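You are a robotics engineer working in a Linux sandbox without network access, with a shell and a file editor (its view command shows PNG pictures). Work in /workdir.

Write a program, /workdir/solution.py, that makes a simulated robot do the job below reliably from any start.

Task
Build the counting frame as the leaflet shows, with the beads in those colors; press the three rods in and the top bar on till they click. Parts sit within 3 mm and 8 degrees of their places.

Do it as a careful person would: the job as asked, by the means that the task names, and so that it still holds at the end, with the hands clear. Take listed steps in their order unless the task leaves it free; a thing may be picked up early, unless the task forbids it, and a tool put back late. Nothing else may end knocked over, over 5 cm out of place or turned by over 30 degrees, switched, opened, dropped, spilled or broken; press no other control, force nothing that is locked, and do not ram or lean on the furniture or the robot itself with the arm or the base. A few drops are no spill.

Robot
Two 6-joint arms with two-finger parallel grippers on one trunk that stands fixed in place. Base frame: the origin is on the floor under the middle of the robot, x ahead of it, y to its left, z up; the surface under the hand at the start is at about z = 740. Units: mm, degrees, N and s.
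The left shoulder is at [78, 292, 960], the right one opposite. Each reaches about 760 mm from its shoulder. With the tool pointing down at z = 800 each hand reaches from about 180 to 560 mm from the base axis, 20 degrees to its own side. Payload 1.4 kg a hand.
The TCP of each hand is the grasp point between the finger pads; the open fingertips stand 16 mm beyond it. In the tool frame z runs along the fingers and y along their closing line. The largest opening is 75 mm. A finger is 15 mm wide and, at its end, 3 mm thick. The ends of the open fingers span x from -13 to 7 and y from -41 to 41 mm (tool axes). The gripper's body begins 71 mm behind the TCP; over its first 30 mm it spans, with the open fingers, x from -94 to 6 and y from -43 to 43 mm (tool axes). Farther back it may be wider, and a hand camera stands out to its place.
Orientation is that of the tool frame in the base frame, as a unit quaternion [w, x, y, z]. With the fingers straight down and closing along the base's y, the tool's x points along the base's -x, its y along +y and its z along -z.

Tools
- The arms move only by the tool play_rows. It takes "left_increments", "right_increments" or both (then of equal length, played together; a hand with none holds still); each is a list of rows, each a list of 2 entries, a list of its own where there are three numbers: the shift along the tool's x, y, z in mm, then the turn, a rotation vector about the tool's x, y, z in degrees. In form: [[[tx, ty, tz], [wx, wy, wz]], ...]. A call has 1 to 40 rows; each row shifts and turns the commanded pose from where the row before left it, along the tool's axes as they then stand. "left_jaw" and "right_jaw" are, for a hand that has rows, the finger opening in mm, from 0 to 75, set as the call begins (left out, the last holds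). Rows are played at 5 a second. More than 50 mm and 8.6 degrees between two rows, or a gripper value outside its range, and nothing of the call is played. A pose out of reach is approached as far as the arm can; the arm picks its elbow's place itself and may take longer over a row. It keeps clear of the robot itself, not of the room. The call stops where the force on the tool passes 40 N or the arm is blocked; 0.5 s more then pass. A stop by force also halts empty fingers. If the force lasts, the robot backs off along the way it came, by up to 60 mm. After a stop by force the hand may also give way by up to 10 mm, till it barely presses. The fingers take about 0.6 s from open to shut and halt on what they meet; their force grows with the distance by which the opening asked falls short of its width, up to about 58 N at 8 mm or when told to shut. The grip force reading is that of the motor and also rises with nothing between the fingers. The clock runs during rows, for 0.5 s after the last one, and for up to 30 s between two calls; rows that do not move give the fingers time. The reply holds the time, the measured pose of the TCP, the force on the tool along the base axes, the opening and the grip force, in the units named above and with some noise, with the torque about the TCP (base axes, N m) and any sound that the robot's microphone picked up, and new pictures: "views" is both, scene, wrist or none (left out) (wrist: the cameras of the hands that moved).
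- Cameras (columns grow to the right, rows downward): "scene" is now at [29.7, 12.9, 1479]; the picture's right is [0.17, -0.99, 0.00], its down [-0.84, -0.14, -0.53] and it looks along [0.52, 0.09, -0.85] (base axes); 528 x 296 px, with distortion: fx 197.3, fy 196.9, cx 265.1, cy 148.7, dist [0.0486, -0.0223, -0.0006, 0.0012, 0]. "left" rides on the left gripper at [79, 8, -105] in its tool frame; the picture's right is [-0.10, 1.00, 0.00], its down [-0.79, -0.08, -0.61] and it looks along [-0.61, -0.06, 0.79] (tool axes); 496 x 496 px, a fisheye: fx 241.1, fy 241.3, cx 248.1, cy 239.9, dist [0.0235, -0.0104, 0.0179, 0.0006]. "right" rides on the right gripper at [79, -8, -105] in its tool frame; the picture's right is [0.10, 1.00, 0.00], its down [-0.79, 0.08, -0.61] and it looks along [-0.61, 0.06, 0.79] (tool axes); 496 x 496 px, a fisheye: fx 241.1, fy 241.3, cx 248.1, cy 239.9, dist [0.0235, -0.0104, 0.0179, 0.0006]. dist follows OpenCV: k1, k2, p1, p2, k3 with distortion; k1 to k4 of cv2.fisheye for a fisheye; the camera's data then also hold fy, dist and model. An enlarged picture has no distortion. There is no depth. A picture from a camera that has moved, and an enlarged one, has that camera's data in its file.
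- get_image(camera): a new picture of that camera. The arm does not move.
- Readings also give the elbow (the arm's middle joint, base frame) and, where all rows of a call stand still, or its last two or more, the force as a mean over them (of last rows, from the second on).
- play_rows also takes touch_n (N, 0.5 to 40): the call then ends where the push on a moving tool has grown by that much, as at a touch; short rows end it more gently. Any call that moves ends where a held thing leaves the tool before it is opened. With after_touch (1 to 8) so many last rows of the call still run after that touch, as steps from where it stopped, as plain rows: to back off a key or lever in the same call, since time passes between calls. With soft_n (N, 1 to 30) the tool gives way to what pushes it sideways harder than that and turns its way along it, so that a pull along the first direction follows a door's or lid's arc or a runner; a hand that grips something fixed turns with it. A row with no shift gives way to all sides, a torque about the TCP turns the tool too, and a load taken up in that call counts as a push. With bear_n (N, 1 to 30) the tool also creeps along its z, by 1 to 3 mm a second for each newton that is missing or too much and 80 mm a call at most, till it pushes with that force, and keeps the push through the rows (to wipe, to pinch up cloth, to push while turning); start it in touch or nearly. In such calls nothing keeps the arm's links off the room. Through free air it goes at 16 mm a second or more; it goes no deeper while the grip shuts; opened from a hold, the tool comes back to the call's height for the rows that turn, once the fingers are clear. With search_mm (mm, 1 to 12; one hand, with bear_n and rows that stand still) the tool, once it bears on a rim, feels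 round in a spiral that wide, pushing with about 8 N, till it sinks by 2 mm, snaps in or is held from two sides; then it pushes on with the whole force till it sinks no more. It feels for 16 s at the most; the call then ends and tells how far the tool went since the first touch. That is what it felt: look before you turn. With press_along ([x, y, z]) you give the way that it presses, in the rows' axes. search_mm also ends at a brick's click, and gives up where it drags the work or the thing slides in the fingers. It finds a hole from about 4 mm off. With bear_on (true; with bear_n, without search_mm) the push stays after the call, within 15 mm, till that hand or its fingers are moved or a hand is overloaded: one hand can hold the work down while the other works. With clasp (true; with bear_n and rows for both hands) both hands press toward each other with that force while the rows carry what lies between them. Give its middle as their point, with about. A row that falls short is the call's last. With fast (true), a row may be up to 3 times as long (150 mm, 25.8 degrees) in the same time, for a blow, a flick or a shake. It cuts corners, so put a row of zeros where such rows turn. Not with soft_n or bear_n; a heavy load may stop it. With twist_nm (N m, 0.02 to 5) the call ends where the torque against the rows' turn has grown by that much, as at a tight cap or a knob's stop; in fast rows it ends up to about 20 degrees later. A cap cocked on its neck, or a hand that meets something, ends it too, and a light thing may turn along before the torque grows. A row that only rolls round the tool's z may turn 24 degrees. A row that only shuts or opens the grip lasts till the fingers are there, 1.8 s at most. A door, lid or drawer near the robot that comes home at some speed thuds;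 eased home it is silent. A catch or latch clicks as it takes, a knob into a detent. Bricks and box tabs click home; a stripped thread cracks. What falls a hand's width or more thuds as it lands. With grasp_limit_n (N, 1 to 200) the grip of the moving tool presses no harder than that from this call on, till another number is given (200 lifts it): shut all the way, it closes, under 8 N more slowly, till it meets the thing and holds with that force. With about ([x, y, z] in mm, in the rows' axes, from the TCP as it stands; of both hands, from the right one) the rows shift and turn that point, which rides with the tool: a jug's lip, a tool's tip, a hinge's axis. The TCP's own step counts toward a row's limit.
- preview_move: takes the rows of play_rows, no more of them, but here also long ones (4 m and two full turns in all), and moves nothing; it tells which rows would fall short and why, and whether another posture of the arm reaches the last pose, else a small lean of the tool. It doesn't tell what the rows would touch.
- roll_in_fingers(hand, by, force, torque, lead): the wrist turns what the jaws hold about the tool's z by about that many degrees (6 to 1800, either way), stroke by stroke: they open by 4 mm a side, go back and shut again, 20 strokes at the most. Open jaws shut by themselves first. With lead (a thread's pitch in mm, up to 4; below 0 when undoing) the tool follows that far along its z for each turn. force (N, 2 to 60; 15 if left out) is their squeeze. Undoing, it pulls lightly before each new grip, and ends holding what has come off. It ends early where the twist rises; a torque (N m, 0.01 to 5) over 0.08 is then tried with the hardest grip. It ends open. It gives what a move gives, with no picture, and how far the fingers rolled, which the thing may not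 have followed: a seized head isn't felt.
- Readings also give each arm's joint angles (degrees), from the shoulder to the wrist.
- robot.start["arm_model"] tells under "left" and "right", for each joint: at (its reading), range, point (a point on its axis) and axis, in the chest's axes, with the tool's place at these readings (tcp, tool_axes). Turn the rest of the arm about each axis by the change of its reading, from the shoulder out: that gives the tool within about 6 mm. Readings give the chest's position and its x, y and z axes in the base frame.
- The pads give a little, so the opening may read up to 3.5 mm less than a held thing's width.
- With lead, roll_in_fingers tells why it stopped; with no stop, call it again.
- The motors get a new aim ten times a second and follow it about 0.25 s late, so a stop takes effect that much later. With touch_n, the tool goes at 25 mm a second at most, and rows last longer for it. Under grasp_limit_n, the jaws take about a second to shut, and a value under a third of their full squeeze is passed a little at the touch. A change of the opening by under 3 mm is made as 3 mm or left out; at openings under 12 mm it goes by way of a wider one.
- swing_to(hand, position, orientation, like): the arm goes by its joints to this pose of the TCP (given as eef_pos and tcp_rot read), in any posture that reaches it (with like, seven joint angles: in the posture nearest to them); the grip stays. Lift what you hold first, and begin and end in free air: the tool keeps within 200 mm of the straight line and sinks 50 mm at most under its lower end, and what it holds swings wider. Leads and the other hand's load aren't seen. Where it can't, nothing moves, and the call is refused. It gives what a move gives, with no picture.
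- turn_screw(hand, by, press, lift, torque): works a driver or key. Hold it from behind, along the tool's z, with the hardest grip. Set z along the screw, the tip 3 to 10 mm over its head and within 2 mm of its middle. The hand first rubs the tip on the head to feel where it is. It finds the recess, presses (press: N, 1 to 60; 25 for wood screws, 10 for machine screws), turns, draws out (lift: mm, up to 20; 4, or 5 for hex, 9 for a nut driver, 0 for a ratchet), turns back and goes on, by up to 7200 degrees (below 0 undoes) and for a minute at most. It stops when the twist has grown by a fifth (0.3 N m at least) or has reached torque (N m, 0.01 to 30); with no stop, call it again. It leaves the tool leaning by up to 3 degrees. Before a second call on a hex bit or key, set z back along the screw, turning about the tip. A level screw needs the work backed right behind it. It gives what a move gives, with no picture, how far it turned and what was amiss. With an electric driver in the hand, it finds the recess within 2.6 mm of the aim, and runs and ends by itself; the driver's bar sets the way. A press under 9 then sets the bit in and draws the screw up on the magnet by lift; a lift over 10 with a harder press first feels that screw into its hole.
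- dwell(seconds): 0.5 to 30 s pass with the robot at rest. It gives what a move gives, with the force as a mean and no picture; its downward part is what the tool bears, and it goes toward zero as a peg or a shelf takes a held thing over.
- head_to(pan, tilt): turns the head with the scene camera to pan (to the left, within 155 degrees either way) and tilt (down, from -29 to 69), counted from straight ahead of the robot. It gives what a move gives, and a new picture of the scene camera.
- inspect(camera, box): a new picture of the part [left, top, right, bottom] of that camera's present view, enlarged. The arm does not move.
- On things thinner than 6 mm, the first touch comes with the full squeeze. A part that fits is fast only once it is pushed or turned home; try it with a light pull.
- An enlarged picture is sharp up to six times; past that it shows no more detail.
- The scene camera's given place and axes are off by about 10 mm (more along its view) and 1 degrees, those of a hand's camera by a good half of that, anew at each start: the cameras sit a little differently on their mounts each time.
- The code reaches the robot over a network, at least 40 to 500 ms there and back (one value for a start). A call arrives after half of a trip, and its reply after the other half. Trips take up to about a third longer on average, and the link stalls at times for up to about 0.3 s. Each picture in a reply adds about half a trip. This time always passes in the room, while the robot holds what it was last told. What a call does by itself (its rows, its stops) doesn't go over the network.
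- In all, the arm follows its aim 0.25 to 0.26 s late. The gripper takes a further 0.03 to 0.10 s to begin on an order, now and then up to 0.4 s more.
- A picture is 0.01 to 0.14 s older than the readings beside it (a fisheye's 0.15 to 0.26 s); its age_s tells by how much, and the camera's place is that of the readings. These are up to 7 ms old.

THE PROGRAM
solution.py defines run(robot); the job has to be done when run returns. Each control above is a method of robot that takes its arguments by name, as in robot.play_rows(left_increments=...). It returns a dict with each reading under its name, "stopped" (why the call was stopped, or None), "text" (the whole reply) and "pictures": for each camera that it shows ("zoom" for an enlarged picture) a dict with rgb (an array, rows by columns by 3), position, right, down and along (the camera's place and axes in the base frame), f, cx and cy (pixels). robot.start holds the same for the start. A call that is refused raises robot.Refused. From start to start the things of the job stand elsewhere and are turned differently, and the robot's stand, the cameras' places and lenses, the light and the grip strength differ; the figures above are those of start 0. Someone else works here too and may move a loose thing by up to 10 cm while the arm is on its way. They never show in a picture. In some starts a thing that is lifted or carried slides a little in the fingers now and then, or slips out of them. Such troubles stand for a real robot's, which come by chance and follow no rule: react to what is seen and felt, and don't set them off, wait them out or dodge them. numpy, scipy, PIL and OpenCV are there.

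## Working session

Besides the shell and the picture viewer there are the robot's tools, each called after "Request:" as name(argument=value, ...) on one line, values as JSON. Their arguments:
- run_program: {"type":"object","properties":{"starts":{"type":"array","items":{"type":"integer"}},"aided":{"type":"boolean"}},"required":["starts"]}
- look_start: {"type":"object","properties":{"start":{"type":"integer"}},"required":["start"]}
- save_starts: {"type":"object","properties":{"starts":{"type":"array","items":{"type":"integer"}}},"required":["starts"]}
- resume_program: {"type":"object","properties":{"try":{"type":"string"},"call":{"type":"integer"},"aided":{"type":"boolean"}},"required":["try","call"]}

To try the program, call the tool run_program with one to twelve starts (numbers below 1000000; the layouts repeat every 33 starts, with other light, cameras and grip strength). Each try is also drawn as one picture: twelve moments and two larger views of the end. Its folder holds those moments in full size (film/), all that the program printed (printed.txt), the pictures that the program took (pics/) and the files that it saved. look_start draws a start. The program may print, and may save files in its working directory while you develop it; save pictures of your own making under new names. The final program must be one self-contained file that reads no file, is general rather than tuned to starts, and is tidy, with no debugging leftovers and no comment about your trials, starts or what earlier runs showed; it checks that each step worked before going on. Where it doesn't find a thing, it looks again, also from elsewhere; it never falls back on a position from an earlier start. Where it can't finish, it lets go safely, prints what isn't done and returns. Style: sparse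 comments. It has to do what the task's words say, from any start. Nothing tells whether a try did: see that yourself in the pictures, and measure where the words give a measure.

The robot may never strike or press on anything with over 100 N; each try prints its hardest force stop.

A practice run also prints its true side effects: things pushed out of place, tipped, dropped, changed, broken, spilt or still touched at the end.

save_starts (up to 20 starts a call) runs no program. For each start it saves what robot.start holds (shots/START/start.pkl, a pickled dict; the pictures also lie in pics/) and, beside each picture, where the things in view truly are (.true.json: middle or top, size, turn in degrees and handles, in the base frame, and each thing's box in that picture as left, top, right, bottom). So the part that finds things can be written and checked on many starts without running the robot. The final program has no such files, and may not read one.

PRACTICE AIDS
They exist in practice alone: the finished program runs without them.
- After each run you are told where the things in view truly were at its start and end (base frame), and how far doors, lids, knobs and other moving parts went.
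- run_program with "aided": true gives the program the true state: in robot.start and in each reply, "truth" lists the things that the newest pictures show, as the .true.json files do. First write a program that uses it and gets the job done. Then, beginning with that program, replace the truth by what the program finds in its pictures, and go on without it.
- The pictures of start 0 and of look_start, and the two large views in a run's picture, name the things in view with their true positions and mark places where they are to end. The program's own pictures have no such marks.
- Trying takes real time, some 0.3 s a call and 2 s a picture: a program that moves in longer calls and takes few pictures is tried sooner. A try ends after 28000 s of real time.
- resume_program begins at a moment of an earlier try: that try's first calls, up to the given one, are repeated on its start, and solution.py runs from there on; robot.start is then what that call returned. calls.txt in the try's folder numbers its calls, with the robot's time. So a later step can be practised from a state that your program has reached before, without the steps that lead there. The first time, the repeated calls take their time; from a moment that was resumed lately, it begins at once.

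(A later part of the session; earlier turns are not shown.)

View /workdir/tmp/m.png

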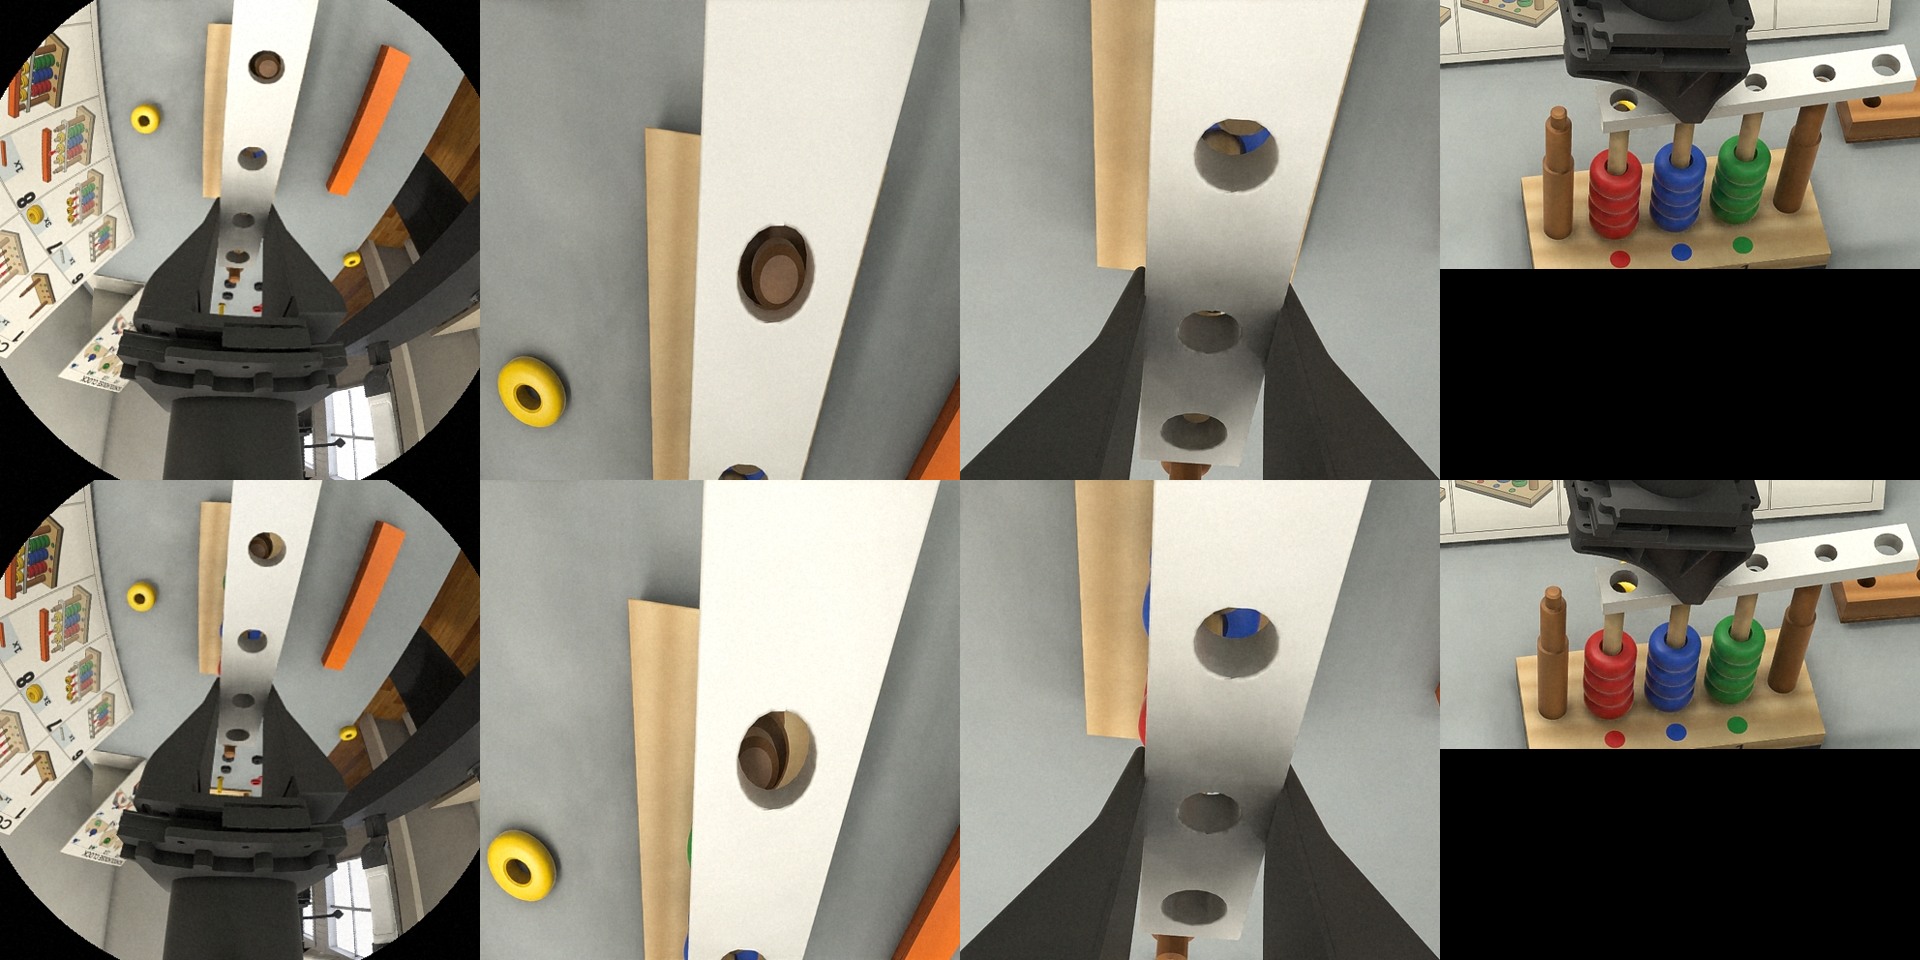

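View /workdir/tmp/m2.png

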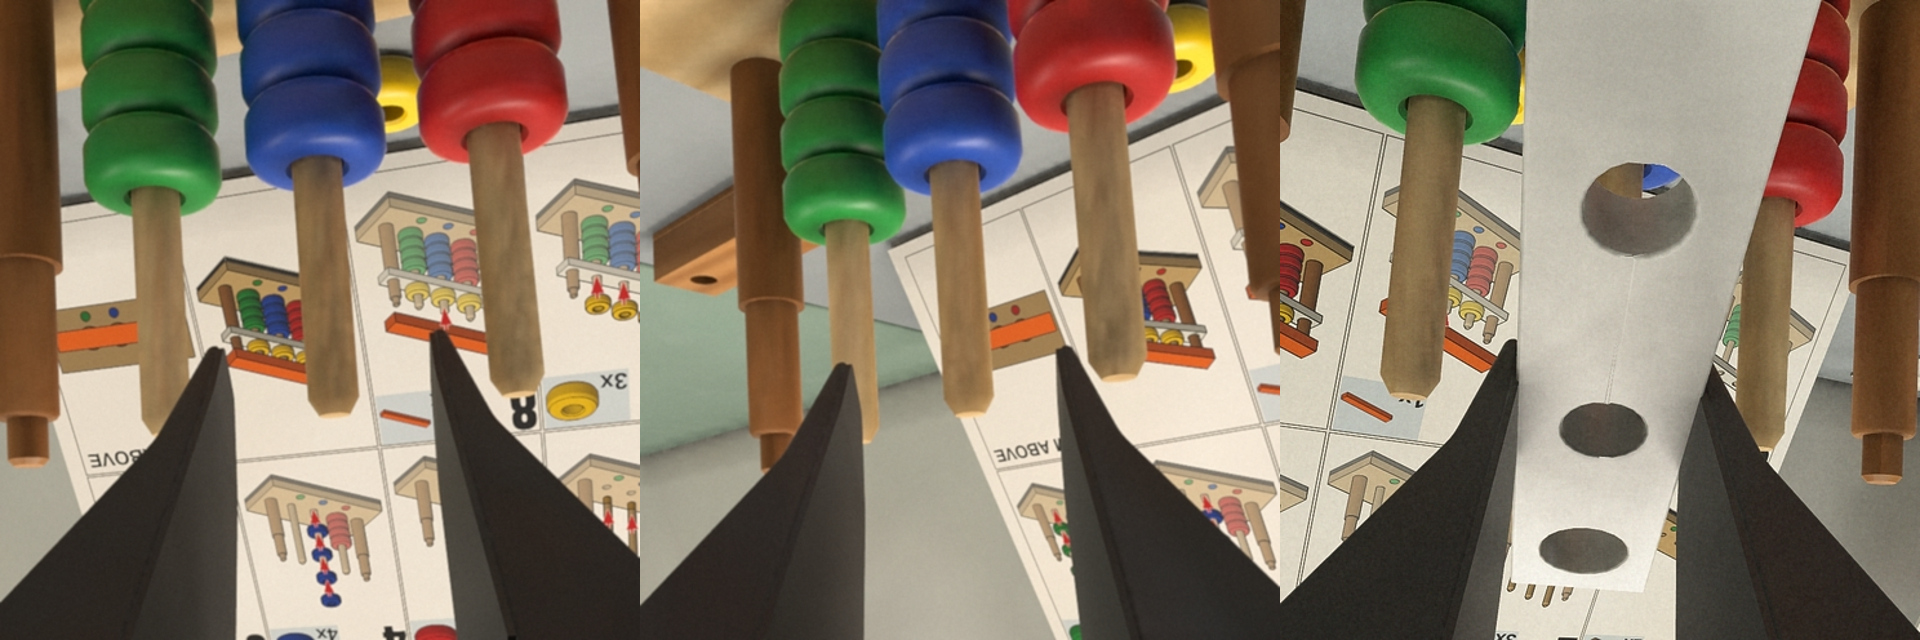

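```bash
cd /workdir && cat src/c_vision.py src/d_models.py
```

```text
# ---------------------------------------------------------------- pictures

# hue from, hue to, least and most saturation, least brightness (grey is 1)
COLOURS = {
    "red": (-14, 11, 0.42, 2, 0.09),
    "blue": (210, 255, 0.40, 2, 0.09),
    "green": (98, 155, 0.36, 2, 0.07),
    "yellow": (41, 64, 0.52, 2, 0.22),
    "orange": (11, 29, 0.48, 2, 0.25),
    "brown": (13, 32, 0.42, 2, 0.18),
    "brass": (28, 54, 0.66, 2, 0.20),
    "tan": (27, 62, 0.19, 0.64, 0.42),
    "warm": (22, 62, 0.17, 2, 0.08),
    "white": (0, 360, -1, 0.17, 0.85),
}


def ramp(x, width):
    return np.clip(0.5 + x / width, 0, 1)


def grey_of(rgb):
    rgb = rgb.reshape(-1, 3).astype(np.float32)
    top = rgb.max(1)
    dull = (top > 70) & (top < 245) & (top - rgb.min(1) < 0.2 * top)
    return np.median(rgb[dull & (rgb[:, 1] < 0.527 * (rgb[:, 0] + rgb[:, 2]))], 0)


def camera_read(data):
    u, _, vt = np.linalg.svd(np.array([data["right"], data["down"], data["along"]]).T)
    return frame(data["position"], u @ vt)


class Picture:
    def __init__(self, data, grey):
        self.full = 255 / grey.max()
        self.rgb = cv2.GaussianBlur(np.minimum(data["rgb"] / grey, self.full).astype(np.float32), (0, 0), 0.7)
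        self.size = np.array(self.rgb.shape[1::-1])
        self.f = np.array([data["f"], data.get("fy", data["f"])])
        self.lens, self.k = data.get("model"), data.get("dist")
        self.c = np.array([data["cx"], data["cy"]]) - 0.5 * (self.lens == "fisheye")
        self.pose = self.read = camera_read(data)

    def bend(self, r):
        k, r2 = self.k, r * r
        if self.lens == "fisheye":
            return 1 + r2 * (k[0] + r2 * (k[1] + r2 * (k[2] + r2 * k[3])))
        return 1 + r2 * (k[0] + r2 * k[1]) if self.lens else np.ones_like(r)

    def pixels(self, P):
        """Pixels of points given in the camera's frame."""
        side = norm(P[..., :2], axis=-1) + 1e-9
        if self.lens == "fisheye":
            r = np.arctan2(side, P[..., 2])
        else:
            r = side / np.maximum(P[..., 2], 1e-3)
        return P[..., :2] * (r * self.bend(np.minimum(r, 1.5)) / side)[..., None] * self.f + self.c

    def project(self, P):
        return self.pixels(carry(inv(self.pose), P))

    def shows(self, uv, rim=3):
        inside = ((uv >= rim) & (uv < self.size - 1 - rim)).all(-1)
        return inside & (norm(uv - self.c, axis=-1) < 272) if self.lens == "fisheye" else inside

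    def sample(self, uv):
        return cv2.remap(self.rgb, uv.astype(np.float32), None, cv2.INTER_LINEAR,
                         borderMode=cv2.BORDER_REPLICATE)

    def likeness(self, rgb, colour):
        h, s, v = np.moveaxis(cv2.cvtColor(rgb, cv2.COLOR_RGB2HSV), -1, 0)
        if colour == "black":
            return ramp(0.65 - v, 0.3) * ramp(0.13 - s * v, 0.06)
        h0, h1, s0, s1, v0 = COLOURS[colour]
        strong = ramp(s - s0, 0.12)
        if colour == "orange":  # glare turns it pale, and yellow where the red is clipped
            glare, clipped = ramp(v - 1.15, 0.15), ramp(v / self.full - 0.96, 0.04)
            h1 = h1 + np.maximum(9 * glare, 22 * clipped)
            strong = np.maximum(ramp(s - s0 + 0.08 * clipped, 0.12), glare * ramp(s - 0.33, 0.36))
        hue = 1.0 if colour == "white" else ramp((h1 - h0) / 2 - np.abs(wrap(h - (h0 + h1) / 2)), 5)
        return hue * strong * ramp(s1 - s, 0.1) * ramp(v - v0, min(v0, 0.15))


class Edge:
    """The outline of a convex body or, given the way it faces, the rim of a flat patch or hole."""

    def __init__(self, points, colour, solid=0, facing=None, hole=False, heights=None, dense=1.0):
        self.points, self.colour, self.solid = points, colour, solid
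        self.facing, self.hole, self.heights, self.dense = facing, hole, heights, dense
        self.centre = points.mean(0)

    def moved(self, T, solid):
        return Edge(carry(T, self.points), self.colour, self.solid + solid,
                    None if self.facing is None else T[:3, :3] @ self.facing, self.hole,
                    self.heights and tuple(np.add(self.heights, T[2, 3])), self.dense)

    def samples(self, eye, f):
        """Points along the edge, and points a little off the coloured side."""
        if self.facing is not None and unit(eye - self.centre) @ self.facing < (0.15 if self.hole else 0.04):
            return np.zeros((2, 0, 3))
        along = unit(self.centre - eye)
        across = aligning(UP, along)[:, :2]
        d = self.points - eye
        plane = (d @ across) / np.maximum(d @ along, 1.0)[:, None]
        ring = cv2.convexHull(plane.astype(np.float32) * 1000, returnPoints=False).ravel()
        if len(ring) < 3:
            return np.zeros((2, 0, 3))
        a, b = d[ring], d[np.roll(ring, -1)]
        normals = unit(np.cross(a, b)) * (1 if self.hole else -1)
        normals *= np.sign(np.sum(np.cross(a, b) @ along))
        ends = np.cumsum(norm(unit(b) - unit(a), axis=1))
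        n = int(np.clip(self.dense * ends[-1] * f / 5, 14, 90 * self.dense))
        at = (np.arange(n) + 0.5) / n * ends[-1]
        i = np.searchsorted(ends, at)
        begins = np.r_[0, ends[:-1]]
        s = ((at - begins[i]) / (ends[i] - begins[i]))[:, None]
        ra, rb = norm(a[i], axis=1)[:, None], norm(b[i], axis=1)[:, None]
        s = s * ra / (s * ra + (1 - s) * rb)
        P = eye + a[i] * (1 - s) + b[i] * s
        keep = np.ones(n, bool)
        if self.heights:
            keep = (P[:, 2] > self.heights[0]) & (P[:, 2] < self.heights[1])
        return np.array([P, P + normals[i] * 0.1])[:, keep]


def visible_edges(pic, model, T, screens):
    """Unhidden edge points of a model at T (camera frame), their pixels, normals and colours."""
    eye = inv(T)[:3, 3]
    parts = [e.samples(eye, pic.f[0]) for e in model.edges]
    P, Q = np.concatenate(parts, 1)
    index = np.repeat(np.arange(len(parts)), [p.shape[1] for p in parts])
    C = carry(T, P)
    uv = pic.pixels(C)
    keep = pic.shows(uv) & (C[:, 2] > 15)
    own = np.array([e.solid for e in model.edges])[index]
    for i, solid in enumerate(model.solids):
        keep &= (own == i) | ~solid.hides(eye, P, 0.4)
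    for solid, to_solid, margin in screens:
        if keep.any():
            keep[keep] = ~solid.hides(to_solid[:3, 3], carry(to_solid, C[keep]), margin)
    normal = unit(pic.pixels(carry(T, Q[keep])) - uv[keep])
    return P[keep], uv[keep], normal, np.array([e.colour for e in model.edges])[index[keep]]


def find_edges(pic, uv, normal, colours, reach, rim):
    """How far along each normal its edge lies (px), how well it shows, and whether it could."""
    pitch = max(0.5, reach.max() / 28)
    half, gap, deep = (max(1, round(px / pitch)) for px in (1.0, 2.0, max(rim, 2.0)))
    n = int(np.ceil(reach.max() / pitch)) + deep + 1
    t = np.arange(-n, n + 1) * pitch
    line = uv[:, None] + t[:, None] * normal[:, None]
    side = normal[:, None, ::-1] * [1, -1]
    rgb = (pic.sample(line - side) + pic.sample(line) + pic.sample(line + side)) / 3
    change = np.roll(rgb, half, 1) - np.roll(rgb, -half, 1)
    strength = norm(change, axis=2)
    score, blind = np.zeros_like(strength), rgb[:, n].max(1) < 0.12
    for colour in set(colours):
        k = colours == colour
        like = pic.likeness(rgb[k], colour)
        inner, outer = np.maximum(np.roll(like, gap, 1), 0.7 * np.roll(like, deep, 1)), np.roll(like, -gap, 1)
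        blind[k] |= np.minimum(inner, outer)[:, n] > 0.5
        if colour in ("white", "black"):
            strength[k] = np.maximum(change[k].sum(2) * (0.6 if colour == "white" else -0.6), 0)
            outer = outer * 0.3
        if colour == "warm":
            tint = rgb[k] / (rgb[k].mean(2, keepdims=True) + 0.05)
            strength[k] = 2 * norm(np.roll(tint, half, 1) - np.roll(tint, -half, 1), axis=2)
        score[k] = strength[k] / (strength[k] + 0.25) * inner * (1 - 0.8 * outer)
    peak = (strength >= np.roll(strength, 1, 1)) & (strength > np.roll(strength, -1, 1))
    score *= peak & (np.abs(t) <= reach[:, None])
    best = (score * np.exp(-0.7 * (t / reach[:, None]) ** 2)).argmax(1).clip(1, 2 * n - 1)
    rows = np.arange(len(uv))
    a, b, c = (strength[rows, best + i] for i in (-1, 0, 1))
    offset = t[best] + pitch * np.clip(0.5 * (a - c) / np.minimum(a - 2 * b + c, -1e-6), -1, 1)
    return offset, np.clip((score[rows, best] - 0.04) / 0.3, 0, 1), blind


class Fit:
    """A model's pose in the camera's frame, fitted to the edges in pictures from one place.

    The seventh unknown is how far all edges seem to lie outward, in pixels.
    """

    def __init__(self, pics, model, guess, cover, screens=(), reach=6.0, start=np.zeros(6)):
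        prior = np.pad(np.linalg.inv(cover), (0, 1))
        prior[6, 6] = 1 / model.blur**2
        self.pose, self.share, self.count = guess, 0.0, 0
        T = guess @ step(start)
        for mm in [reach * 0.6**i for i in range(8) if reach * 0.6**i > 1.2] + [1.2, 1.0]:
            found = list(filter(None, (self.measure(pic, model, T, screens, mm) for pic in pics)))
            if not found:
                return
            J, offset, weight, blind, scale = (np.concatenate(x) for x in zip(*found))
            drift, v = np.r_[step_of(inv(guess) @ T), 0], np.zeros(7)
            for width in (0.7, 0.45, 0.3, 0.2, 0.2):
                soft = np.maximum(scale * width, 0.45)
                w = weight / (1 + ((offset - J @ v) / soft) ** 2) ** 2 / (2 * soft) ** 2
                info = J.T @ (J * w[:, None])
                v = np.linalg.solve(info + prior, J.T @ (w * offset) - prior @ drift)
            T = T @ step(v[:6])
        hit = (weight > 0.15) & (np.abs(offset - J @ v) < np.maximum(0.9, 0.45 * scale))
        self.pose, self.count = T, int(hit.sum())
        due, ways = np.where(blind & ~hit, 0.35, 1), np.abs(unit(J[:, :3])) > 0.1
        self.share = min(self.count / due.sum(), 0.2 + ((hit * 1.0 @ ways + 1) / (due @ ways + 1)).min())
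        self.info = info[:6, :6] - np.outer(info[6, :6], info[6, :6]) / (info[6, 6] + prior[6, 6])
        self.pull = (self.info + prior[:6, :6]) @ step_of(inv(guess) @ T)

    @staticmethod
    def measure(pic, model, T, screens, mm):
        P, uv, normal, colours = visible_edges(pic, model, T, screens)
        if len(P) < 6:
            return None
        per_mm = pic.f[0] / norm(carry(T, P), axis=1)
        scale = np.maximum(mm * per_mm, 2.0)
        J = [((pic.pixels(carry(T @ step(e * 0.02), P)) - uv) * normal).sum(1) / 0.02
             for e in np.eye(6)]
        return np.transpose(J + [np.ones(len(P))]), *find_edges(pic, uv, normal, colours, scale, per_mm.mean()), scale

    def finding(self, floor):
        """W and r such that W times the step from the guess is r, with unit noise."""
        value, axes = np.linalg.eigh(self.info)
        value, axes = value[value > 1e-3], axes[:, value > 1e-3]
        noise = np.diag(max(1.0, self.count / 60) / value) + axes.T @ np.diag(np.square(floor)) @ axes
        white = np.linalg.inv(np.linalg.cholesky(noise))
        return white @ axes.T, white @ (axes.T @ self.pull / value)


def shows_ferrule(pics, T):
    """Whether the lower end of a rod at T (camera frame) is of a deeper colour than its wood."""
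    P = carry(T, block((-2, 2), (-2, 2), np.array([5, 8, 11, 25, 30, 35]) - ROD / 2))
    for pic in pics:
        if pic.shows(pic.pixels(P)).all():
            s = cv2.cvtColor(pic.sample(pic.pixels(P).reshape(4, 6, 2)), cv2.COLOR_RGB2HSV)[..., 1]
            return s[:, :3].mean() > s[:, 3:].mean() + 0.12
    return False


class TopView:
    """Pictures from one place, laid out on a level just over the table."""

    CORNER, CELL, SHAPE, LEVEL = np.array([150.0, -660.0]), 2.0, (350, 620), TABLE + 10

    def __init__(self, pics):
        P = self.place(np.moveaxis(np.indices(self.SHAPE), 0, -1))
        P = np.dstack([P, np.full(self.SHAPE, self.LEVEL)])
        self.pic, self.then, self.rgb = pics[0], pics[0].pose, np.zeros(P.shape, np.float32)
        for pic in pics:
            C = carry(inv(pic.pose), P)
            uv = pic.pixels(C)
            shown = pic.shows(uv, 1) & (C[..., 2] > 20)
            self.rgb[shown] = pic.sample(uv)[shown]

    def place(self, cells):
        return self.CORNER + np.asarray(cells) * self.CELL

    def peaks(self, score, least, apart, most):
        score = score.copy()
        for _ in range(most):
            i, j = np.unravel_index(score.argmax(), score.shape)
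            if score[i, j] < least:
                return
            yield i, j
            cv2.circle(score, (int(j), int(i)), int(apart), -1, -1)

    def at_height(self, xy, z):
        """Where a point of this view lies, by the camera's pose as it is now believed."""
        ray = self.pic.pose[:3, :3] @ carry(inv(self.then), (*xy, self.LEVEL))
        return (self.pic.pose[:3, 3] + ray * (z - self.pic.pose[2, 3]) / ray[2])[:2]

    def discs(self, colour, most=9):
        r = norm(np.indices((31, 31)) - 15, axis=0) * self.CELL
        inner, outer = (r > 7) & (r < 15), (r > 23) & (r < 28)
        kernel = inner / inner.sum() - 1.2 * outer / outer.sum()
        score = cv2.filter2D(self.pic.likeness(self.rgb, colour), -1, kernel.astype(np.float32))
        return [flat(*self.at_height(self.place(cell), TABLE + 8), TABLE + 8)
                for cell in self.peaks(score, 0.35, 26 / self.CELL, most)]

    def oblongs(self, colour, length, width, top, most=6):
        """Likely places (x, y and yaw) of a box of this colour and size."""
        like = self.pic.likeness(self.rgb, colour)
        if colour == "white":
            like *= ramp(self.rgb.min(2) - 1.15, 0.3)
        like = cv2.resize(like, None, fx=0.5, fy=0.5, interpolation=cv2.INTER_AREA)
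        u, v = (np.indices((67, 67)) - 33) * 2 * self.CELL
        scores, yaws = [], np.arange(0, 180, 4.0)
        for a in np.radians(yaws):
            out = np.maximum(np.abs(u * np.cos(a) + v * np.sin(a)) - length / 2,
                             np.abs(v * np.cos(a) - u * np.sin(a)) - width / 2)
            inner, outer = ramp(-out, 4), ramp(6 - np.abs(out - 12), 4)
            scores.append(cv2.filter2D(like, -1, (inner / inner.sum() - outer / outer.sum())))
        scores = np.array(scores)
        return [(*self.at_height(self.place((2 * i + 0.5, 2 * j + 0.5)), top), yaws[scores[:, i, j].argmax()])
                for i, j in self.peaks(scores.max(0), 0.25, 20 / self.CELL, most)]


# ---------------------------------------------------------------- the kit and the gripper

PLATE, SHOULDER, NECK, POST_TOP = 24.0, 101.0, 140.0, 152.0
PITCH, POST_X, DOT_Y = 42.0, 80.0, -31.0
ROD, FERRULE, ROD_FOOT = 138.0, 14.5, 9.3
RACK_PITCH, RACK_FLOOR, RACK_TOP = 44.0, 5.0, 26.0
COLUMNS = ("red", "blue", "green")
HALF_HEIGHT = {"bead": 8.0, "beam": 6.0, "bar": 8.5, "rod": ROD / 2, "foot": 0.0, "rack": 0.0}


class Model:
    """Edges to see it by, solids that hide things, and balls that fill it."""

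    def __init__(self, edges, solids, balls=(), blur=0.25):
        self.edges, self.solids, self.blur = edges, [Solid(s) for s in solids], blur
        self.balls = np.vstack(balls) if len(balls) else np.zeros((0, 4))
        points = np.vstack([e.points for e in edges])
        self.centre = (points.min(0) + points.max(0)) / 2
        self.radius = norm(points - self.centre, axis=1).max()

    def balls_at(self, T):
        return np.c_[carry(T, self.balls[:, :3]), self.balls[:, 3]]


def joined(parts):
    """One model of several, each given by its kind and its pose."""
    edges, solids, balls = [], [], []
    for kind, T in parts:
        edges += [e.moved(T, len(solids)) for e in MODELS[kind].edges]
        solids += [carry(T, s.points) for s in MODELS[kind].solids]
        balls.append(MODELS[kind].balls_at(T))
    return Model(edges, solids, balls)


def balls_in(low, high, r=5.0):
    spans = [np.linspace(a + r, b - r, int(np.ceil((b - a - 2 * r) / 9)) + 1)
             for a, b in zip(low, high)]
    P = block(spans[0], spans[1], spans[2][-1:])
    return np.c_[P, np.full(len(P), r + 0.5)]


def balls_up(x, z0, z1, r):
    z = np.linspace(z0 + r, z1 - r, int((z1 - z0) / 6))
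    return np.c_[np.full(len(z), x), np.zeros(len(z)), z, np.full(len(z), r + 0.5)]


def bead_model(colour):
    arc = np.linspace(0, np.pi / 2, 5)
    profile = [(12 + 5 * np.sin(a), s * (3 + 5 * np.cos(a))) for s in (-1, 1) for a in arc]
    edges = [Edge(lathe(profile, n=48), colour)]
    edges += [Edge(circle(6.5, s * 6.7), colour, facing=s * UP, hole=True) for s in (-1, 1)]
    solid = lathe([(14, -8), (17, -4), (17, 4), (14, 8)], n=12)
    return Model(edges, [solid], [np.c_[circle(9, 0, n=8), np.full(8, 8.5)]])


def rod_model(wood="tan", metal="brass", blur=0.25):
    h = ROD / 2
    profile, joint = [(6, -h), (6, h - 4), (3.5, h)], FERRULE - h
    edges = [Edge(lathe(profile), wood, heights=(joint + 1, h + 1), dense=1.5),
             Edge(lathe([(6, -h), (6, joint)]), metal, heights=(-h - 1, joint - 0.5), dense=2)]
    return Model(edges, [lathe(profile, n=8)], [balls_up(0, -h, h, 6)], blur)


def beam_model():
    edges = []
    for s in (-1, 1):
        edges.append(Edge(oblong(95, 14, 6 * s), "white", facing=s * UP, dense=2))
        for x, r in ((-POST_X, 8.5), (-PITCH, 6.5), (0, 6.5), (PITCH, 6.5), (POST_X, 8.5)):
            edges.append(Edge(circle(r, 6 * s, x), "white", facing=s * UP, hole=True))
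    return Model(edges, [block((-95, 95), (-14, 14), (-6, 6))],
                 [balls_in((-95, -14, -6), (95, 14, 6))])


def bar_model():
    body = block((-95, 95), (-14, 14), (-8.5, 8.5))
    return Model([Edge(body, "orange", dense=2.5)], [body],
                 [balls_in((-95, -14, -8.5), (95, 14, 8.5))])


def rack_model():
    body = block((-62, 62), (-18, 18), (0, RACK_TOP))
    return Model([Edge(body, "brown", dense=2)], [body],
                 [balls_in((-62, -18, 0), (62, 18, RACK_TOP))])


def foot_model():
    edges = [Edge(block((-100, 100), (-45, 45), (9, PLATE)), "tan", dense=2)]
    solids = [block((-100, 100), (-45, 45), (0, PLATE))]
    balls = [balls_in((-100, -45, 0), (100, 45, PLATE))]
    for x in (-POST_X, POST_X):
        for r, z0, z1 in ((10, PLATE, SHOULDER), (8, SHOULDER, NECK), (5, NECK, POST_TOP)):
            profile = [(r, z0), (r, z1 - 1), (r - 1, z1)]
            span = (z0 + (1 if z0 > PLATE else -1), z1 + (1 if z1 == POST_TOP else -2))
            edges.append(Edge(lathe(profile, x), "brown", len(solids), heights=span))
            solids.append(lathe(profile[:2], x, n=10))
            balls.append(balls_up(x, z0 - r, z1 + r / 3, r))
    for i, colour in enumerate(COLUMNS):
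        x = (i - 1) * PITCH
        edges.append(Edge(circle(6.25, PLATE, x), "tan", facing=UP, hole=True))
        edges.append(Edge(circle(6.8, PLATE, x, DOT_Y), colour, facing=UP))
    return Model(edges, solids, balls)


def finger_parts(gap):
    """Tip, middle and root of both fingers; a section is z, least x, inner y and thickness."""
    sections = [(16, -4.1, 0, 2.8), (-8, -24.3, 0.5, 7.7), (-45, -57.4, 4.5, 21.8), (-63, -94, 3, 27)]
    corners = [np.array([[x, y, z], [7.8, 0, z], [7.8, t, z], [x, y + 2.5, z]])
               for z, x, y, t in sections]
    return [(np.vstack(corners[i:i + 2]) + [0, gap / 2, 0]) * [1, s, 1]
            for s in (-1, 1) for i in range(3)]


def finger_model(gap):
    spans = [(-7, 30), (-44, -9), None] * 2
    return Model([Edge(p, "black", heights=s, dense=2)
                  for p, s in zip(finger_parts(gap), spans) if s], [])


@functools.cache
def hand_solids(hand, gap):
    """Fingers, palm, motor and wrist, and last the camera's stalk and the camera."""
    wide = max(44, gap / 2 + 27)
    camera = frame((86, 8 * SIDE[hand], -115), spin(1, -38))
    return [Solid(p) for p in finger_parts(gap) + [
        block((-94, 8), (-wide, wide), (-63, -76)),
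        block((-94, 6), (-44, 44), (-76, -96)),
        lathe([(33, -96), (33, -200)], -44, n=10),
        block((-20, 80), (-9, 9), (-109, -121)),
        carry(camera, block((-13, 13), (-13, 13), (-13, 13)))]]


MODELS = {"rod": rod_model(), "beam": beam_model(), "bar": bar_model(), "rack": rack_model(),
          "foot": foot_model(), "loose rod": rod_model("warm", "warm", 0.8),
          **{c: bead_model(c) for c in COLUMNS + ("yellow",)}}
```

```bash
cd /workdir && cat src/f_world.py
```

```text
# ---------------------------------------------------------------- what is where

BEADS = {"red": 4, "blue": 4, "green": 4, "yellow": 3}
BOXES = {"foot": ("tan", 200, 90, PLATE), "rack": ("brown", 124, 44, 20),
         "beam": ("white", 190, 28, 12), "bar": ("orange", 190, 32, 15), "rod": ("tan", ROD - FERRULE, 11, 6)}
FRESH = (40, 40, 0.4, 0.3, 0.3, 10)
TUMBLED = (40, 40, 4, 12, 12, 12)
FIXED = (0.01,) * 6
SET_DOWN = (4, 4, 0.4, 0.3, 0.3, 3)
LEAFLET_SLOPE = 0.45
SCENE = block((190, 800), (-580, 460), (TABLE,))


def half_height(kind):
    return HALF_HEIGHT["bead" if kind in BEADS else kind]


def lying(kind, x, y, yaw=0.0):
    if kind == "rod":
        return frame((x, y, TABLE + 6), spin(2, yaw) @ spin(1, 90))
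    return flat(x, y, TABLE + half_height(kind), yaw)


def resting(kind, T, level=TABLE):
    return raised(T, level - carry(T, MODELS[kind].solids[0].points)[:, 2].min())


def heading_of(v):
    return np.degrees(np.arctan2(v[1], v[0]))


def seat_for(kind, column=1, level=0):
    z = {"rod": ROD_FOOT + ROD / 2, "beam": SHOULDER + 6, "yellow": SHOULDER + 20,
         "bar": NECK + 8.5}.get(kind, PLATE + 8 + 16 * level)
    return frame(((column - 1) * PITCH, 0, z))


def slot(i):
    return frame(((i - 1) * RACK_PITCH, 0, RACK_FLOOR + ROD / 2))


class Thing:
    """A part with its pose in the base frame or in that of the hand or part that holds it."""

    def __init__(self, kind, belief):
        self.kind, self.belief, self.index = kind, belief, belief.add(np.ones(6))
        self.shape = "bead" if kind in BEADS else kind
        self.base = self.holder = self.last = None
        self.model, self.parts = MODELS.get(kind), []

    def put(self, T, spread=FIXED, holder=None):
        holders = [h for h in (self.holder, holder) if isinstance(h, Thing)]
        self.base, self.holder = T, holder
        if self.kind == "rod":
            self.model = MODELS["rod" if holder else "loose rod"]
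        self.belief.forget(self.index, FIXED)
        if T is not None:
            self.loosen(spread)
        for h in holders:
            h.parts = [t for t in h.parts if t is not self] + [self] * (h is holder)
            h.model = joined([(h.kind, np.eye(4))] + [(t.kind, t.base) for t in h.parts])

    def lose(self):
        self.last = self.pose[:3, 3]
        self.put(None)

    def loosen(self, spread):
        """Adds doubt: along the thing's own axes if it is held, else along those of the base."""
        R = np.kron(np.eye(2), np.eye(3) if self.holder else self.base[:3, :3])
        self.belief.P[np.ix_(self.index, self.index)] += R.T @ np.diag(np.square(spread)) @ R

    def pin(self, point, T, place, axes, most):
        """Learns that a point of it was at this place of a frame T, along these axes, if that is credible."""
        T = inv(T) @ self.own
        N, miss = T[axes, :3], (place - carry(T, point))[axes]
        note("pin" + ",".join(f"{v:.1f}" for v in miss)) #dbg
        if norm(miss) < most:
            self.belief.update(self.index, np.c_[N, np.radians(np.cross(point, N))] / 0.4, miss / 0.4)

    @property
    def own(self):
        return self.base @ step(self.belief.x[self.index])

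    @property
    def pose(self):
        return self.holder.pose @ self.own if self.holder else self.own


class World:
    def __init__(self, robot):
        self.robot, self.belief = robot, Belief()
        self.head = Head(self.belief)
        self.arms = [Arm(name, robot, self.belief) for name in HANDS]
        kinds = list(BOXES) + ["rod"] * 2 + [c for c, n in BEADS.items() for _ in range(n)]
        self.things = [Thing(kind, self.belief) for kind in kinds]
        self.foot, self.rack = self.things[:2]
        self.fingers = Thing("fingers", self.belief)
        for i, rod in enumerate(t for t in self.things if t.kind == "rod"):
            rod.put(slot(i), holder=self.rack)
        self.clutter, self.ground, self.hints, self.doubted = np.zeros((0, 4)), np.zeros((0, 2)), [], []

    def placed(self, kind=None):
        """What is known to be on the table itself."""
        return [t for t in self.things
                if t.base is not None and not t.holder and kind in (None, t.kind)]

    def lost(self, kind=None):
        return [t for t in self.things if t.base is None and kind in (None, t.kind)]

    def balls(self, *without):
        return np.vstack([t.model.balls_at(t.pose) for t in self.placed() if t not in without]
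                         + [self.clutter])

    # ------------------------------------------------------------ looking

    def photo(self, eye, box=None):
        if box is None:
            data = self.robot.get_image(camera=eye.name)["pictures"][eye.name]
        else:
            data = self.robot.inspect(camera=eye.name, box=[int(v) for v in box])["pictures"]["zoom"]
        if eye.grey is None:
            eye.grey = grey_of(data["rgb"])
        return self.placed_picture(eye, Picture(data, eye.grey))

    def placed_picture(self, eye, pic):
        pic.pose = eye.camera(pic.read, self.belief.x[eye.index])
        return pic

    def relation(self, eye, pic, thing):
        """A thing's pose in the camera's frame, and how that changes with the unknowns."""
        index, n = np.r_[eye.index, thing.index], len(eye.index)

        def seen(x):
            camera = eye.mount(x[:n]) if thing.holder is eye else eye.camera(pic.read, x[:n])
            return inv(camera) @ thing.base @ step(x[n:])

        x = self.belief.x[index]
        T = seen(x)
        J = [step_of(inv(T) @ seen(x + 0.01 * e)) / 0.01 for e in np.eye(len(x))]
        return T, np.transpose(J), index

    def screens(self, eye, pic, thing, T):
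        """The solids that may hide a thing that lies at T in the camera's frame."""
        camera = self.placed_picture(eye, pic).pose
        groups = [(t.model.solids, inv(t.pose) @ camera, 0.8)
                  for t in self.placed() + [eye.held] if t and t is not thing]
        if eye is not self.head and thing is not self.fingers:
            groups.append((hand_solids(eye.name, round(eye.gap))[:7], eye.mount(self.belief.x[eye.index]), 0.8))
        aim, near = carry(T, thing.model.centre), []
        wide = np.arcsin(min(1.0, (thing.model.radius + 10) / norm(aim)))
        for solids, to_solid, margin in groups:
            for solid in solids:
                c = carry(inv(to_solid), solid.centre)
                apart = np.arccos(np.clip(unit(c) @ unit(aim), -1, 1))
                if (apart < wide + np.arcsin(min(1.0, solid.radius / norm(c)))
                        and norm(c) - solid.radius < norm(aim) + thing.model.radius):
                    near.append((solid, to_solid, margin))
        return near

    def sight(self, eye, pics, thing, least=0.5, restarts=0):
        """Fits a thing about where it is believed to be and, if it is there, learns from that."""
        T, J, index = self.relation(eye, pics[0], thing)
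        S = J @ self.belief.P[np.ix_(index, index)] @ J.T
        doubt = np.sqrt(np.diag(S))
        lever = 0 if thing.kind in BEADS else np.radians(norm(doubt[3:])) * thing.model.radius / 2
        reach = np.clip(2.5 * np.hypot(doubt[:3].max(), lever), 4, 14)
        cover = 4 * S + np.diag([0.5, 0.5, 0.5, 0.1, 0.1, 0.1])
        screens = self.screens(eye, pics[0], thing, T)
        fit = Fit(pics, thing.model, T, cover, screens, reach)
        for start in np.random.default_rng(0).multivariate_normal(np.zeros(6), cover / 2, restarts):
            if fit.share < 0.7:
                other = Fit(pics, thing.model, T, cover, screens, 0.6 * reach, start)
                fit = other if other.share > max(fit.share + 0.05, 0.6) else fit
        if fit.share < least or fit.count < 12:
            return None
        W, r = fit.finding([0.2 + norm(T[:3, 3]) / 1000] * 3 + [1.0 if thing.kind in BEADS else 0.2] * 3)
        if self.belief.surprise(index, W @ J, r) > 40:
            return None
        self.belief.update(index, W @ J, r)
        return fit

    def sight_fingers(self, arm, pics):
        self.fingers.model = finger_model(arm.gap)
        self.fingers.put(np.eye(4), (0.3, 0.3, 0.3, 0.1, 0.1, 0.1), arm)
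        return self.sight(arm, pics, self.fingers, 0.55, 40)

    def hidden(self, eye, pic, thing):
        T = self.relation(eye, pic, thing)[0]
        free, shown = (len(visible_edges(pic, thing.model, T, screens)[0])
                       for screens in ((), self.screens(eye, pic, thing, T)))
        return shown <= 0.6 * free

    def shows_seated(self, arm, pics, kind, seat):
        """Whether a part of this kind is at this seat of the frame; None if that can't be seen."""
        camera = self.placed_picture(arm, pics[0]).pose
        T = inv(camera) @ self.foot.pose @ seat
        others = joined([("foot", np.eye(4))] + [(t.kind, t.base) for t in self.foot.parts
                                                 if not np.allclose(t.base, seat)])
        screens = [(solid, inv(self.foot.pose) @ camera, 0.3) for solid in others.solids]
        screens += [(solid, arm.mount(self.belief.x[arm.index]), 0.8)
                    for solid in hand_solids(arm.name, round(arm.gap))[:7]]
        if kind not in BEADS:
            fit = Fit(pics, MODELS[kind], T, np.diag(np.square([0.7, 0.7, 5, 1, 2, 0.5])), screens, 7)
            off = step_of(inv(T) @ fit.pose)
            if fit.share < .75 or abs(off[2]) + 1.4 * abs(off[4]) > 2: note(f"seat {fit.share:.2f}/{fit.count}", off[[2, 4]]) #dbg
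            return fit.share > 0.5 and abs(off[2]) + 1.4 * abs(off[4]) < 3.5 if fit.count or fit.share else None
        toward = unit(inv(T)[:3, 3] * (1, 1, 0))
        P = carry(T, [17 * spin(2, a) @ toward + z * UP for a in (-10, 0, 10) for z in (-2, 0, 2)])
        for solid, to_solid, margin in screens:
            P = P[~solid.hides(to_solid[:3, 3], carry(to_solid, P), margin)] if len(P) else P
        uv = pics[-1].pixels(P)
        uv = uv[pics[-1].shows(uv)]
        if len(uv) < 5:
            return None
        match = pics[-1].likeness(pics[-1].sample(uv[None]), kind).mean()
        if match < .8: note(f"seat {match:.2f}") #dbg
        return match > 0.45

    def in_view(self, pic, within=330):
        """The things that a picture shows, nearest first."""
        centres = [(carry(inv(pic.pose) @ t.pose, t.model.centre), t) for t in self.placed()]
        return [t for c, t in sorted(centres, key=lambda pair: norm(pair[0]))
                if 0 < c[2] and norm(c) < within and pic.shows(pic.pixels(c), 30)]

    def get_bearings(self, arm, pic):
        """Puts a rough idea of the camera's place right by the pattern of the beads."""
        view, pairs = TopView([self.placed_picture(arm, pic)]), []
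        beads = [t for t in self.in_view(pic, 480) if t.kind in BEADS]
        spots = {c: view.discs(c) for c in BEADS}
        index, n = np.concatenate([arm.index] + [t.index for t in beads]), len(arm.index)
        for k, bead in enumerate(beads):
            T, J, _ = self.relation(arm, pic, bead)
            across = aligning(UP, unit(T[:3, 3]))[:, :2].T
            H = np.zeros((2, len(index)))
            H[:, :n], H[:, n + 6 * k:n + 6 * k + 6] = np.split(across @ T[:3, :3] @ J[:3] / 3, [n], 1)
            for spot in spots[bead.kind]:
                ray = unit(carry(inv(pic.pose), spot[:3, 3]))
                pairs.append((k, H, across @ ray * norm(T[:3, 3]) / 3))
        if not pairs:
            return 0
        owner, H, r = (np.array(x) for x in zip(*pairs))
        P, best = self.belief.P[np.ix_(index, index)], (0, [])
        for first in range(len(pairs)):
            x, C, taken, score, i = np.zeros(len(index)), P, [], 0.0, first
            while True:
                S = H @ C @ H.transpose(0, 2, 1) + np.eye(2)
                miss = r - H @ x
                far = np.sum(miss * np.linalg.solve(S, miss[..., None])[..., 0], 1)
                far[np.isin(owner, owner[taken])] = np.inf
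                i = far.argmin() if taken else i
                if far[i] > 12:
                    break
                K = C @ H[i].T @ np.linalg.inv(S[i])
                x, C = x + K @ miss[i], C - K @ H[i] @ C
                taken, score = taken + [i], score + 12 - far[i]
            best = max(best, (score, taken))
        if len(best[1]) >= 3:
            self.belief.update(index, np.vstack(H[best[1]]), np.concatenate(r[best[1]]))
        return len(best[1])

    # ------------------------------------------------------------ finding

    def try_at(self, eye, pics, thing, T, spread):
        guess = inv(self.placed_picture(eye, pics[0]).pose) @ T
        tilt = max(2, spread[3])
        cover = np.diag(np.square([8, 8, 8, tilt + 2 * (thing.kind == "rod"), tilt, 4]))
        return Fit(pics, thing.model, guess, cover, self.screens(eye, pics[0], thing, guess), 9)

    def places_for(self, kind, view):
        if kind in BEADS:
            return view.discs(kind)
        colour, length, width, top = BOXES[kind]
        places = [lying(kind, x, y, yaw + half) for x, y, yaw in view.oblongs(colour, length, width, TABLE + top)
                  for half in ((0,) if kind in ("beam", "bar") else (0, 180))]
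        if kind == "foot":
            return [shifted(T, (x, 0, 0)) for T in places for x in ((0, 12, 24) if self.foot.parts else (0,))]
        if kind != "rod":
            return places
        return ([T @ frame(-UP * z) for T in places for z in (0, 10)]
                + [rack.pose @ slot(i) for rack in self.placed("rack") for i in range(3)])

    def tumbles(self, kind, T, eye):
        """Other ways than flat at T in which a fallen part could lie, on the same line of sight."""
        if kind in BEADS:
            leans = [(lean, way) for lean in (35, 65) for way in range(0, 360, 60)]
            leans += [(90, way) for way in range(0, 180, 30)]
            ways = [(resting(kind, frame(T[:3, 3], spin(2, way) @ spin(1, lean))), TUMBLED) for lean, way in leans]
        else:
            ways = [(raised(T, z), TUMBLED) for z in (5, 13)]
        ways += [(raised(T, z), FRESH) for z in (12, 17, PLATE)]
        return [(shifted(W, (eye - T[:3, 3]) * (1, 1, 0) * (W - T)[2, 3] / (eye[2] - T[2, 3])), spread)
                for W, spread in ways]

    def is_taken(self, T):
        return any(solid.distance(carry(inv(t.pose), T[:3, 3])) < (8 if t.kind in BEADS else 2)
                   for t in self.placed() for solid in t.model.solids)

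    def is_near(self, T):
        """Whether a place is in or close to where the kit was laid out."""
        return not len(self.ground) or norm(self.ground - T[:2, 3], axis=1).min() < 130

    def candidates(self, eye, pics, view, kind):
        """Poses that a lost part may have, best first, with their spread, match, and whether it is sure."""
        lasts = [t.last for t in self.lost(kind) if t.last is not None]
        thing, found = self.lost(kind)[0], []
        for place in self.places_for(kind, view):
            far = min([norm(place[:2, 3] - p[:2]) for p in lasts], default=0)
            doubted = eye is self.head and any(norm(place[:2, 3] - p[:2]) < 25 for p in self.doubted)
            ways = [(place, FRESH)]
            if lasts and far < 300 and eye is not self.head and kind not in ("foot", "rack"):
                ways += self.tumbles(kind, place, pics[0].pose[:3, 3])
            for T, spread in ways:
                fit = self.try_at(eye, pics, thing, T, spread)
                share = fit.share - (T is not place) * (0.06 + abs((pics[0].pose @ fit.pose - T)[2, 3]) / 200)
                sure = (share > 0.74 - len(thing.parts) / 200 and fit.count >= (18 if kind in BEADS else 40)
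                        and not doubted and (kind != "rod" or lean_of(T) < 20 or shows_ferrule(pics, fit.pose)))
                if share > 0.4:
                    found.append((T, spread, share * fit.count**0.3 - max(0, far - 120) / 500, sure))
        return sorted(found, key=lambda candidate: -candidate[2])

    def find(self, eye, pics):
        """Looks anywhere on the table for the things that have no known place."""
        view = TopView([self.placed_picture(eye, pic) for pic in pics])
        for kind in filter(self.lost, [*BOXES, *BEADS]):
            self.placed_picture(eye, pics[0])
            for T, spread, match, sure in self.candidates(eye, pics, view, kind):
                if self.is_taken(T) or not self.lost(kind):
                    continue
                thing = min(self.lost(kind), key=lambda t: 200 if t.last is None else norm(t.last[:2] - T[:2, 3]))
                if sure:
                    thing.put(T, spread)
                    if self.sight(eye, pics, thing, 0.6):
                        if thing.last is not None: note("found", kind, thing.pose[:3, 3].round(), round(lean_of(thing.pose))) #dbg
                        continue
                    thing.put(None)
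                if eye is self.head and all(norm(T[:3, 3] - hint[2]) > 30 for hint in self.hints) and self.is_near(T):
                    self.hints.append((match, kind, T[:3, 3]))

    def doubt(self, thing):
        """Gives up a thing's place; only a hand's camera may find a part there again."""
        thing.lose()
        self.doubted.append(thing.last)

    def scene_pictures(self):
        whole = self.photo(self.head)
        uv = whole.project(SCENE)
        low, high = np.maximum(uv.min(0), 0), np.minimum(uv.max(0), whole.size)
        size = (high - low) / (3, 2)
        corners = [low + size * (i, j) for i in range(3) for j in range(2)]
        return whole, [self.photo(self.head, np.r_[np.maximum(c - 3, 0), np.minimum(c + size + 3, whole.size)])
                       for c in corners]

    def map_clutter(self, whole):
        """Fills with balls all that the scene camera can't tell from standing on the table."""
        rgb = self.placed_picture(self.head, whole).rgb
        grid = block(np.arange(150, 900, 8), np.arange(-620, 621, 8), (TABLE,)).reshape(94, -1, 3)

        def at(image, z):
            uv = whole.project(grid + UP * z).astype(np.float32)
            return cv2.remap(image.astype(np.float32), uv, None, cv2.INTER_NEAREST)

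        rgb = rgb / np.median(at(rgb, 0)[25:60, 45:110], (0, 1))
        s, v = cv2.cvtColor(rgb, cv2.COLOR_RGB2HSV)[..., 1], rgb[..., 0]
        odd = ((s > 0.36) | (v < 0.4) | (v > 1.2)).astype(np.uint8)
        known = [(carry(t.pose, solid.points), 4) for t in self.placed() for solid in t.model.solids]
        known += [(carry(arm.pose, solid.points), 18) for arm in self.arms for solid in hand_solids(arm.name, 75)]
        for points, rim in known:
            outline = cv2.convexHull(whole.project(points).round().astype(np.int32))
            cv2.fillConvexPoly(odd, outline, 0)
            cv2.polylines(odd, [outline], True, 0, rim)
        bare = at((s < 0.33) & (v > 0.7) & (v < 1.2), 0) > 0
        odd = cv2.morphologyEx(odd, cv2.MORPH_CLOSE, np.ones((5, 5), np.uint8))
        odd = cv2.morphologyEx(odd, cv2.MORPH_OPEN, np.ones((2, 2), np.uint8))
        layers = np.arange(4, 330, 12)
        filled = np.logical_and.accumulate([at(odd, z) > 0 for z in layers]) & (np.cumsum(bare, 0) >= 4)
        leaflet = cv2.dilate(filled[17].astype(np.uint8), np.ones((15, 5), np.uint8))
        balls = []
        for z, here, above in zip(layers, filled, filled[1:]):
            inside = cv2.erode(here.astype(np.uint8), np.ones((3, 3), np.uint8)) > 0
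            skin = here & ~(inside & above | (z > 40) & (np.cumsum(here, 0) > 6))
            balls.append(grid[skin] + UP * z + np.outer(leaflet[skin], (LEAFLET_SLOPE * z, 0, 0)))
        P = np.vstack(balls)
        self.clutter = np.c_[P, np.full(len(P), 6.0)]
        if len(self.placed()) > 10 and not len(self.ground):
            hull = ConvexHull(np.vstack([t.model.balls_at(t.pose)[:, :2] for t in self.placed()])).equations
            self.ground = grid[(grid[..., :2] @ hull[:, :2].T + hull[:, 2]).max(-1) < 0][:, :2]
```

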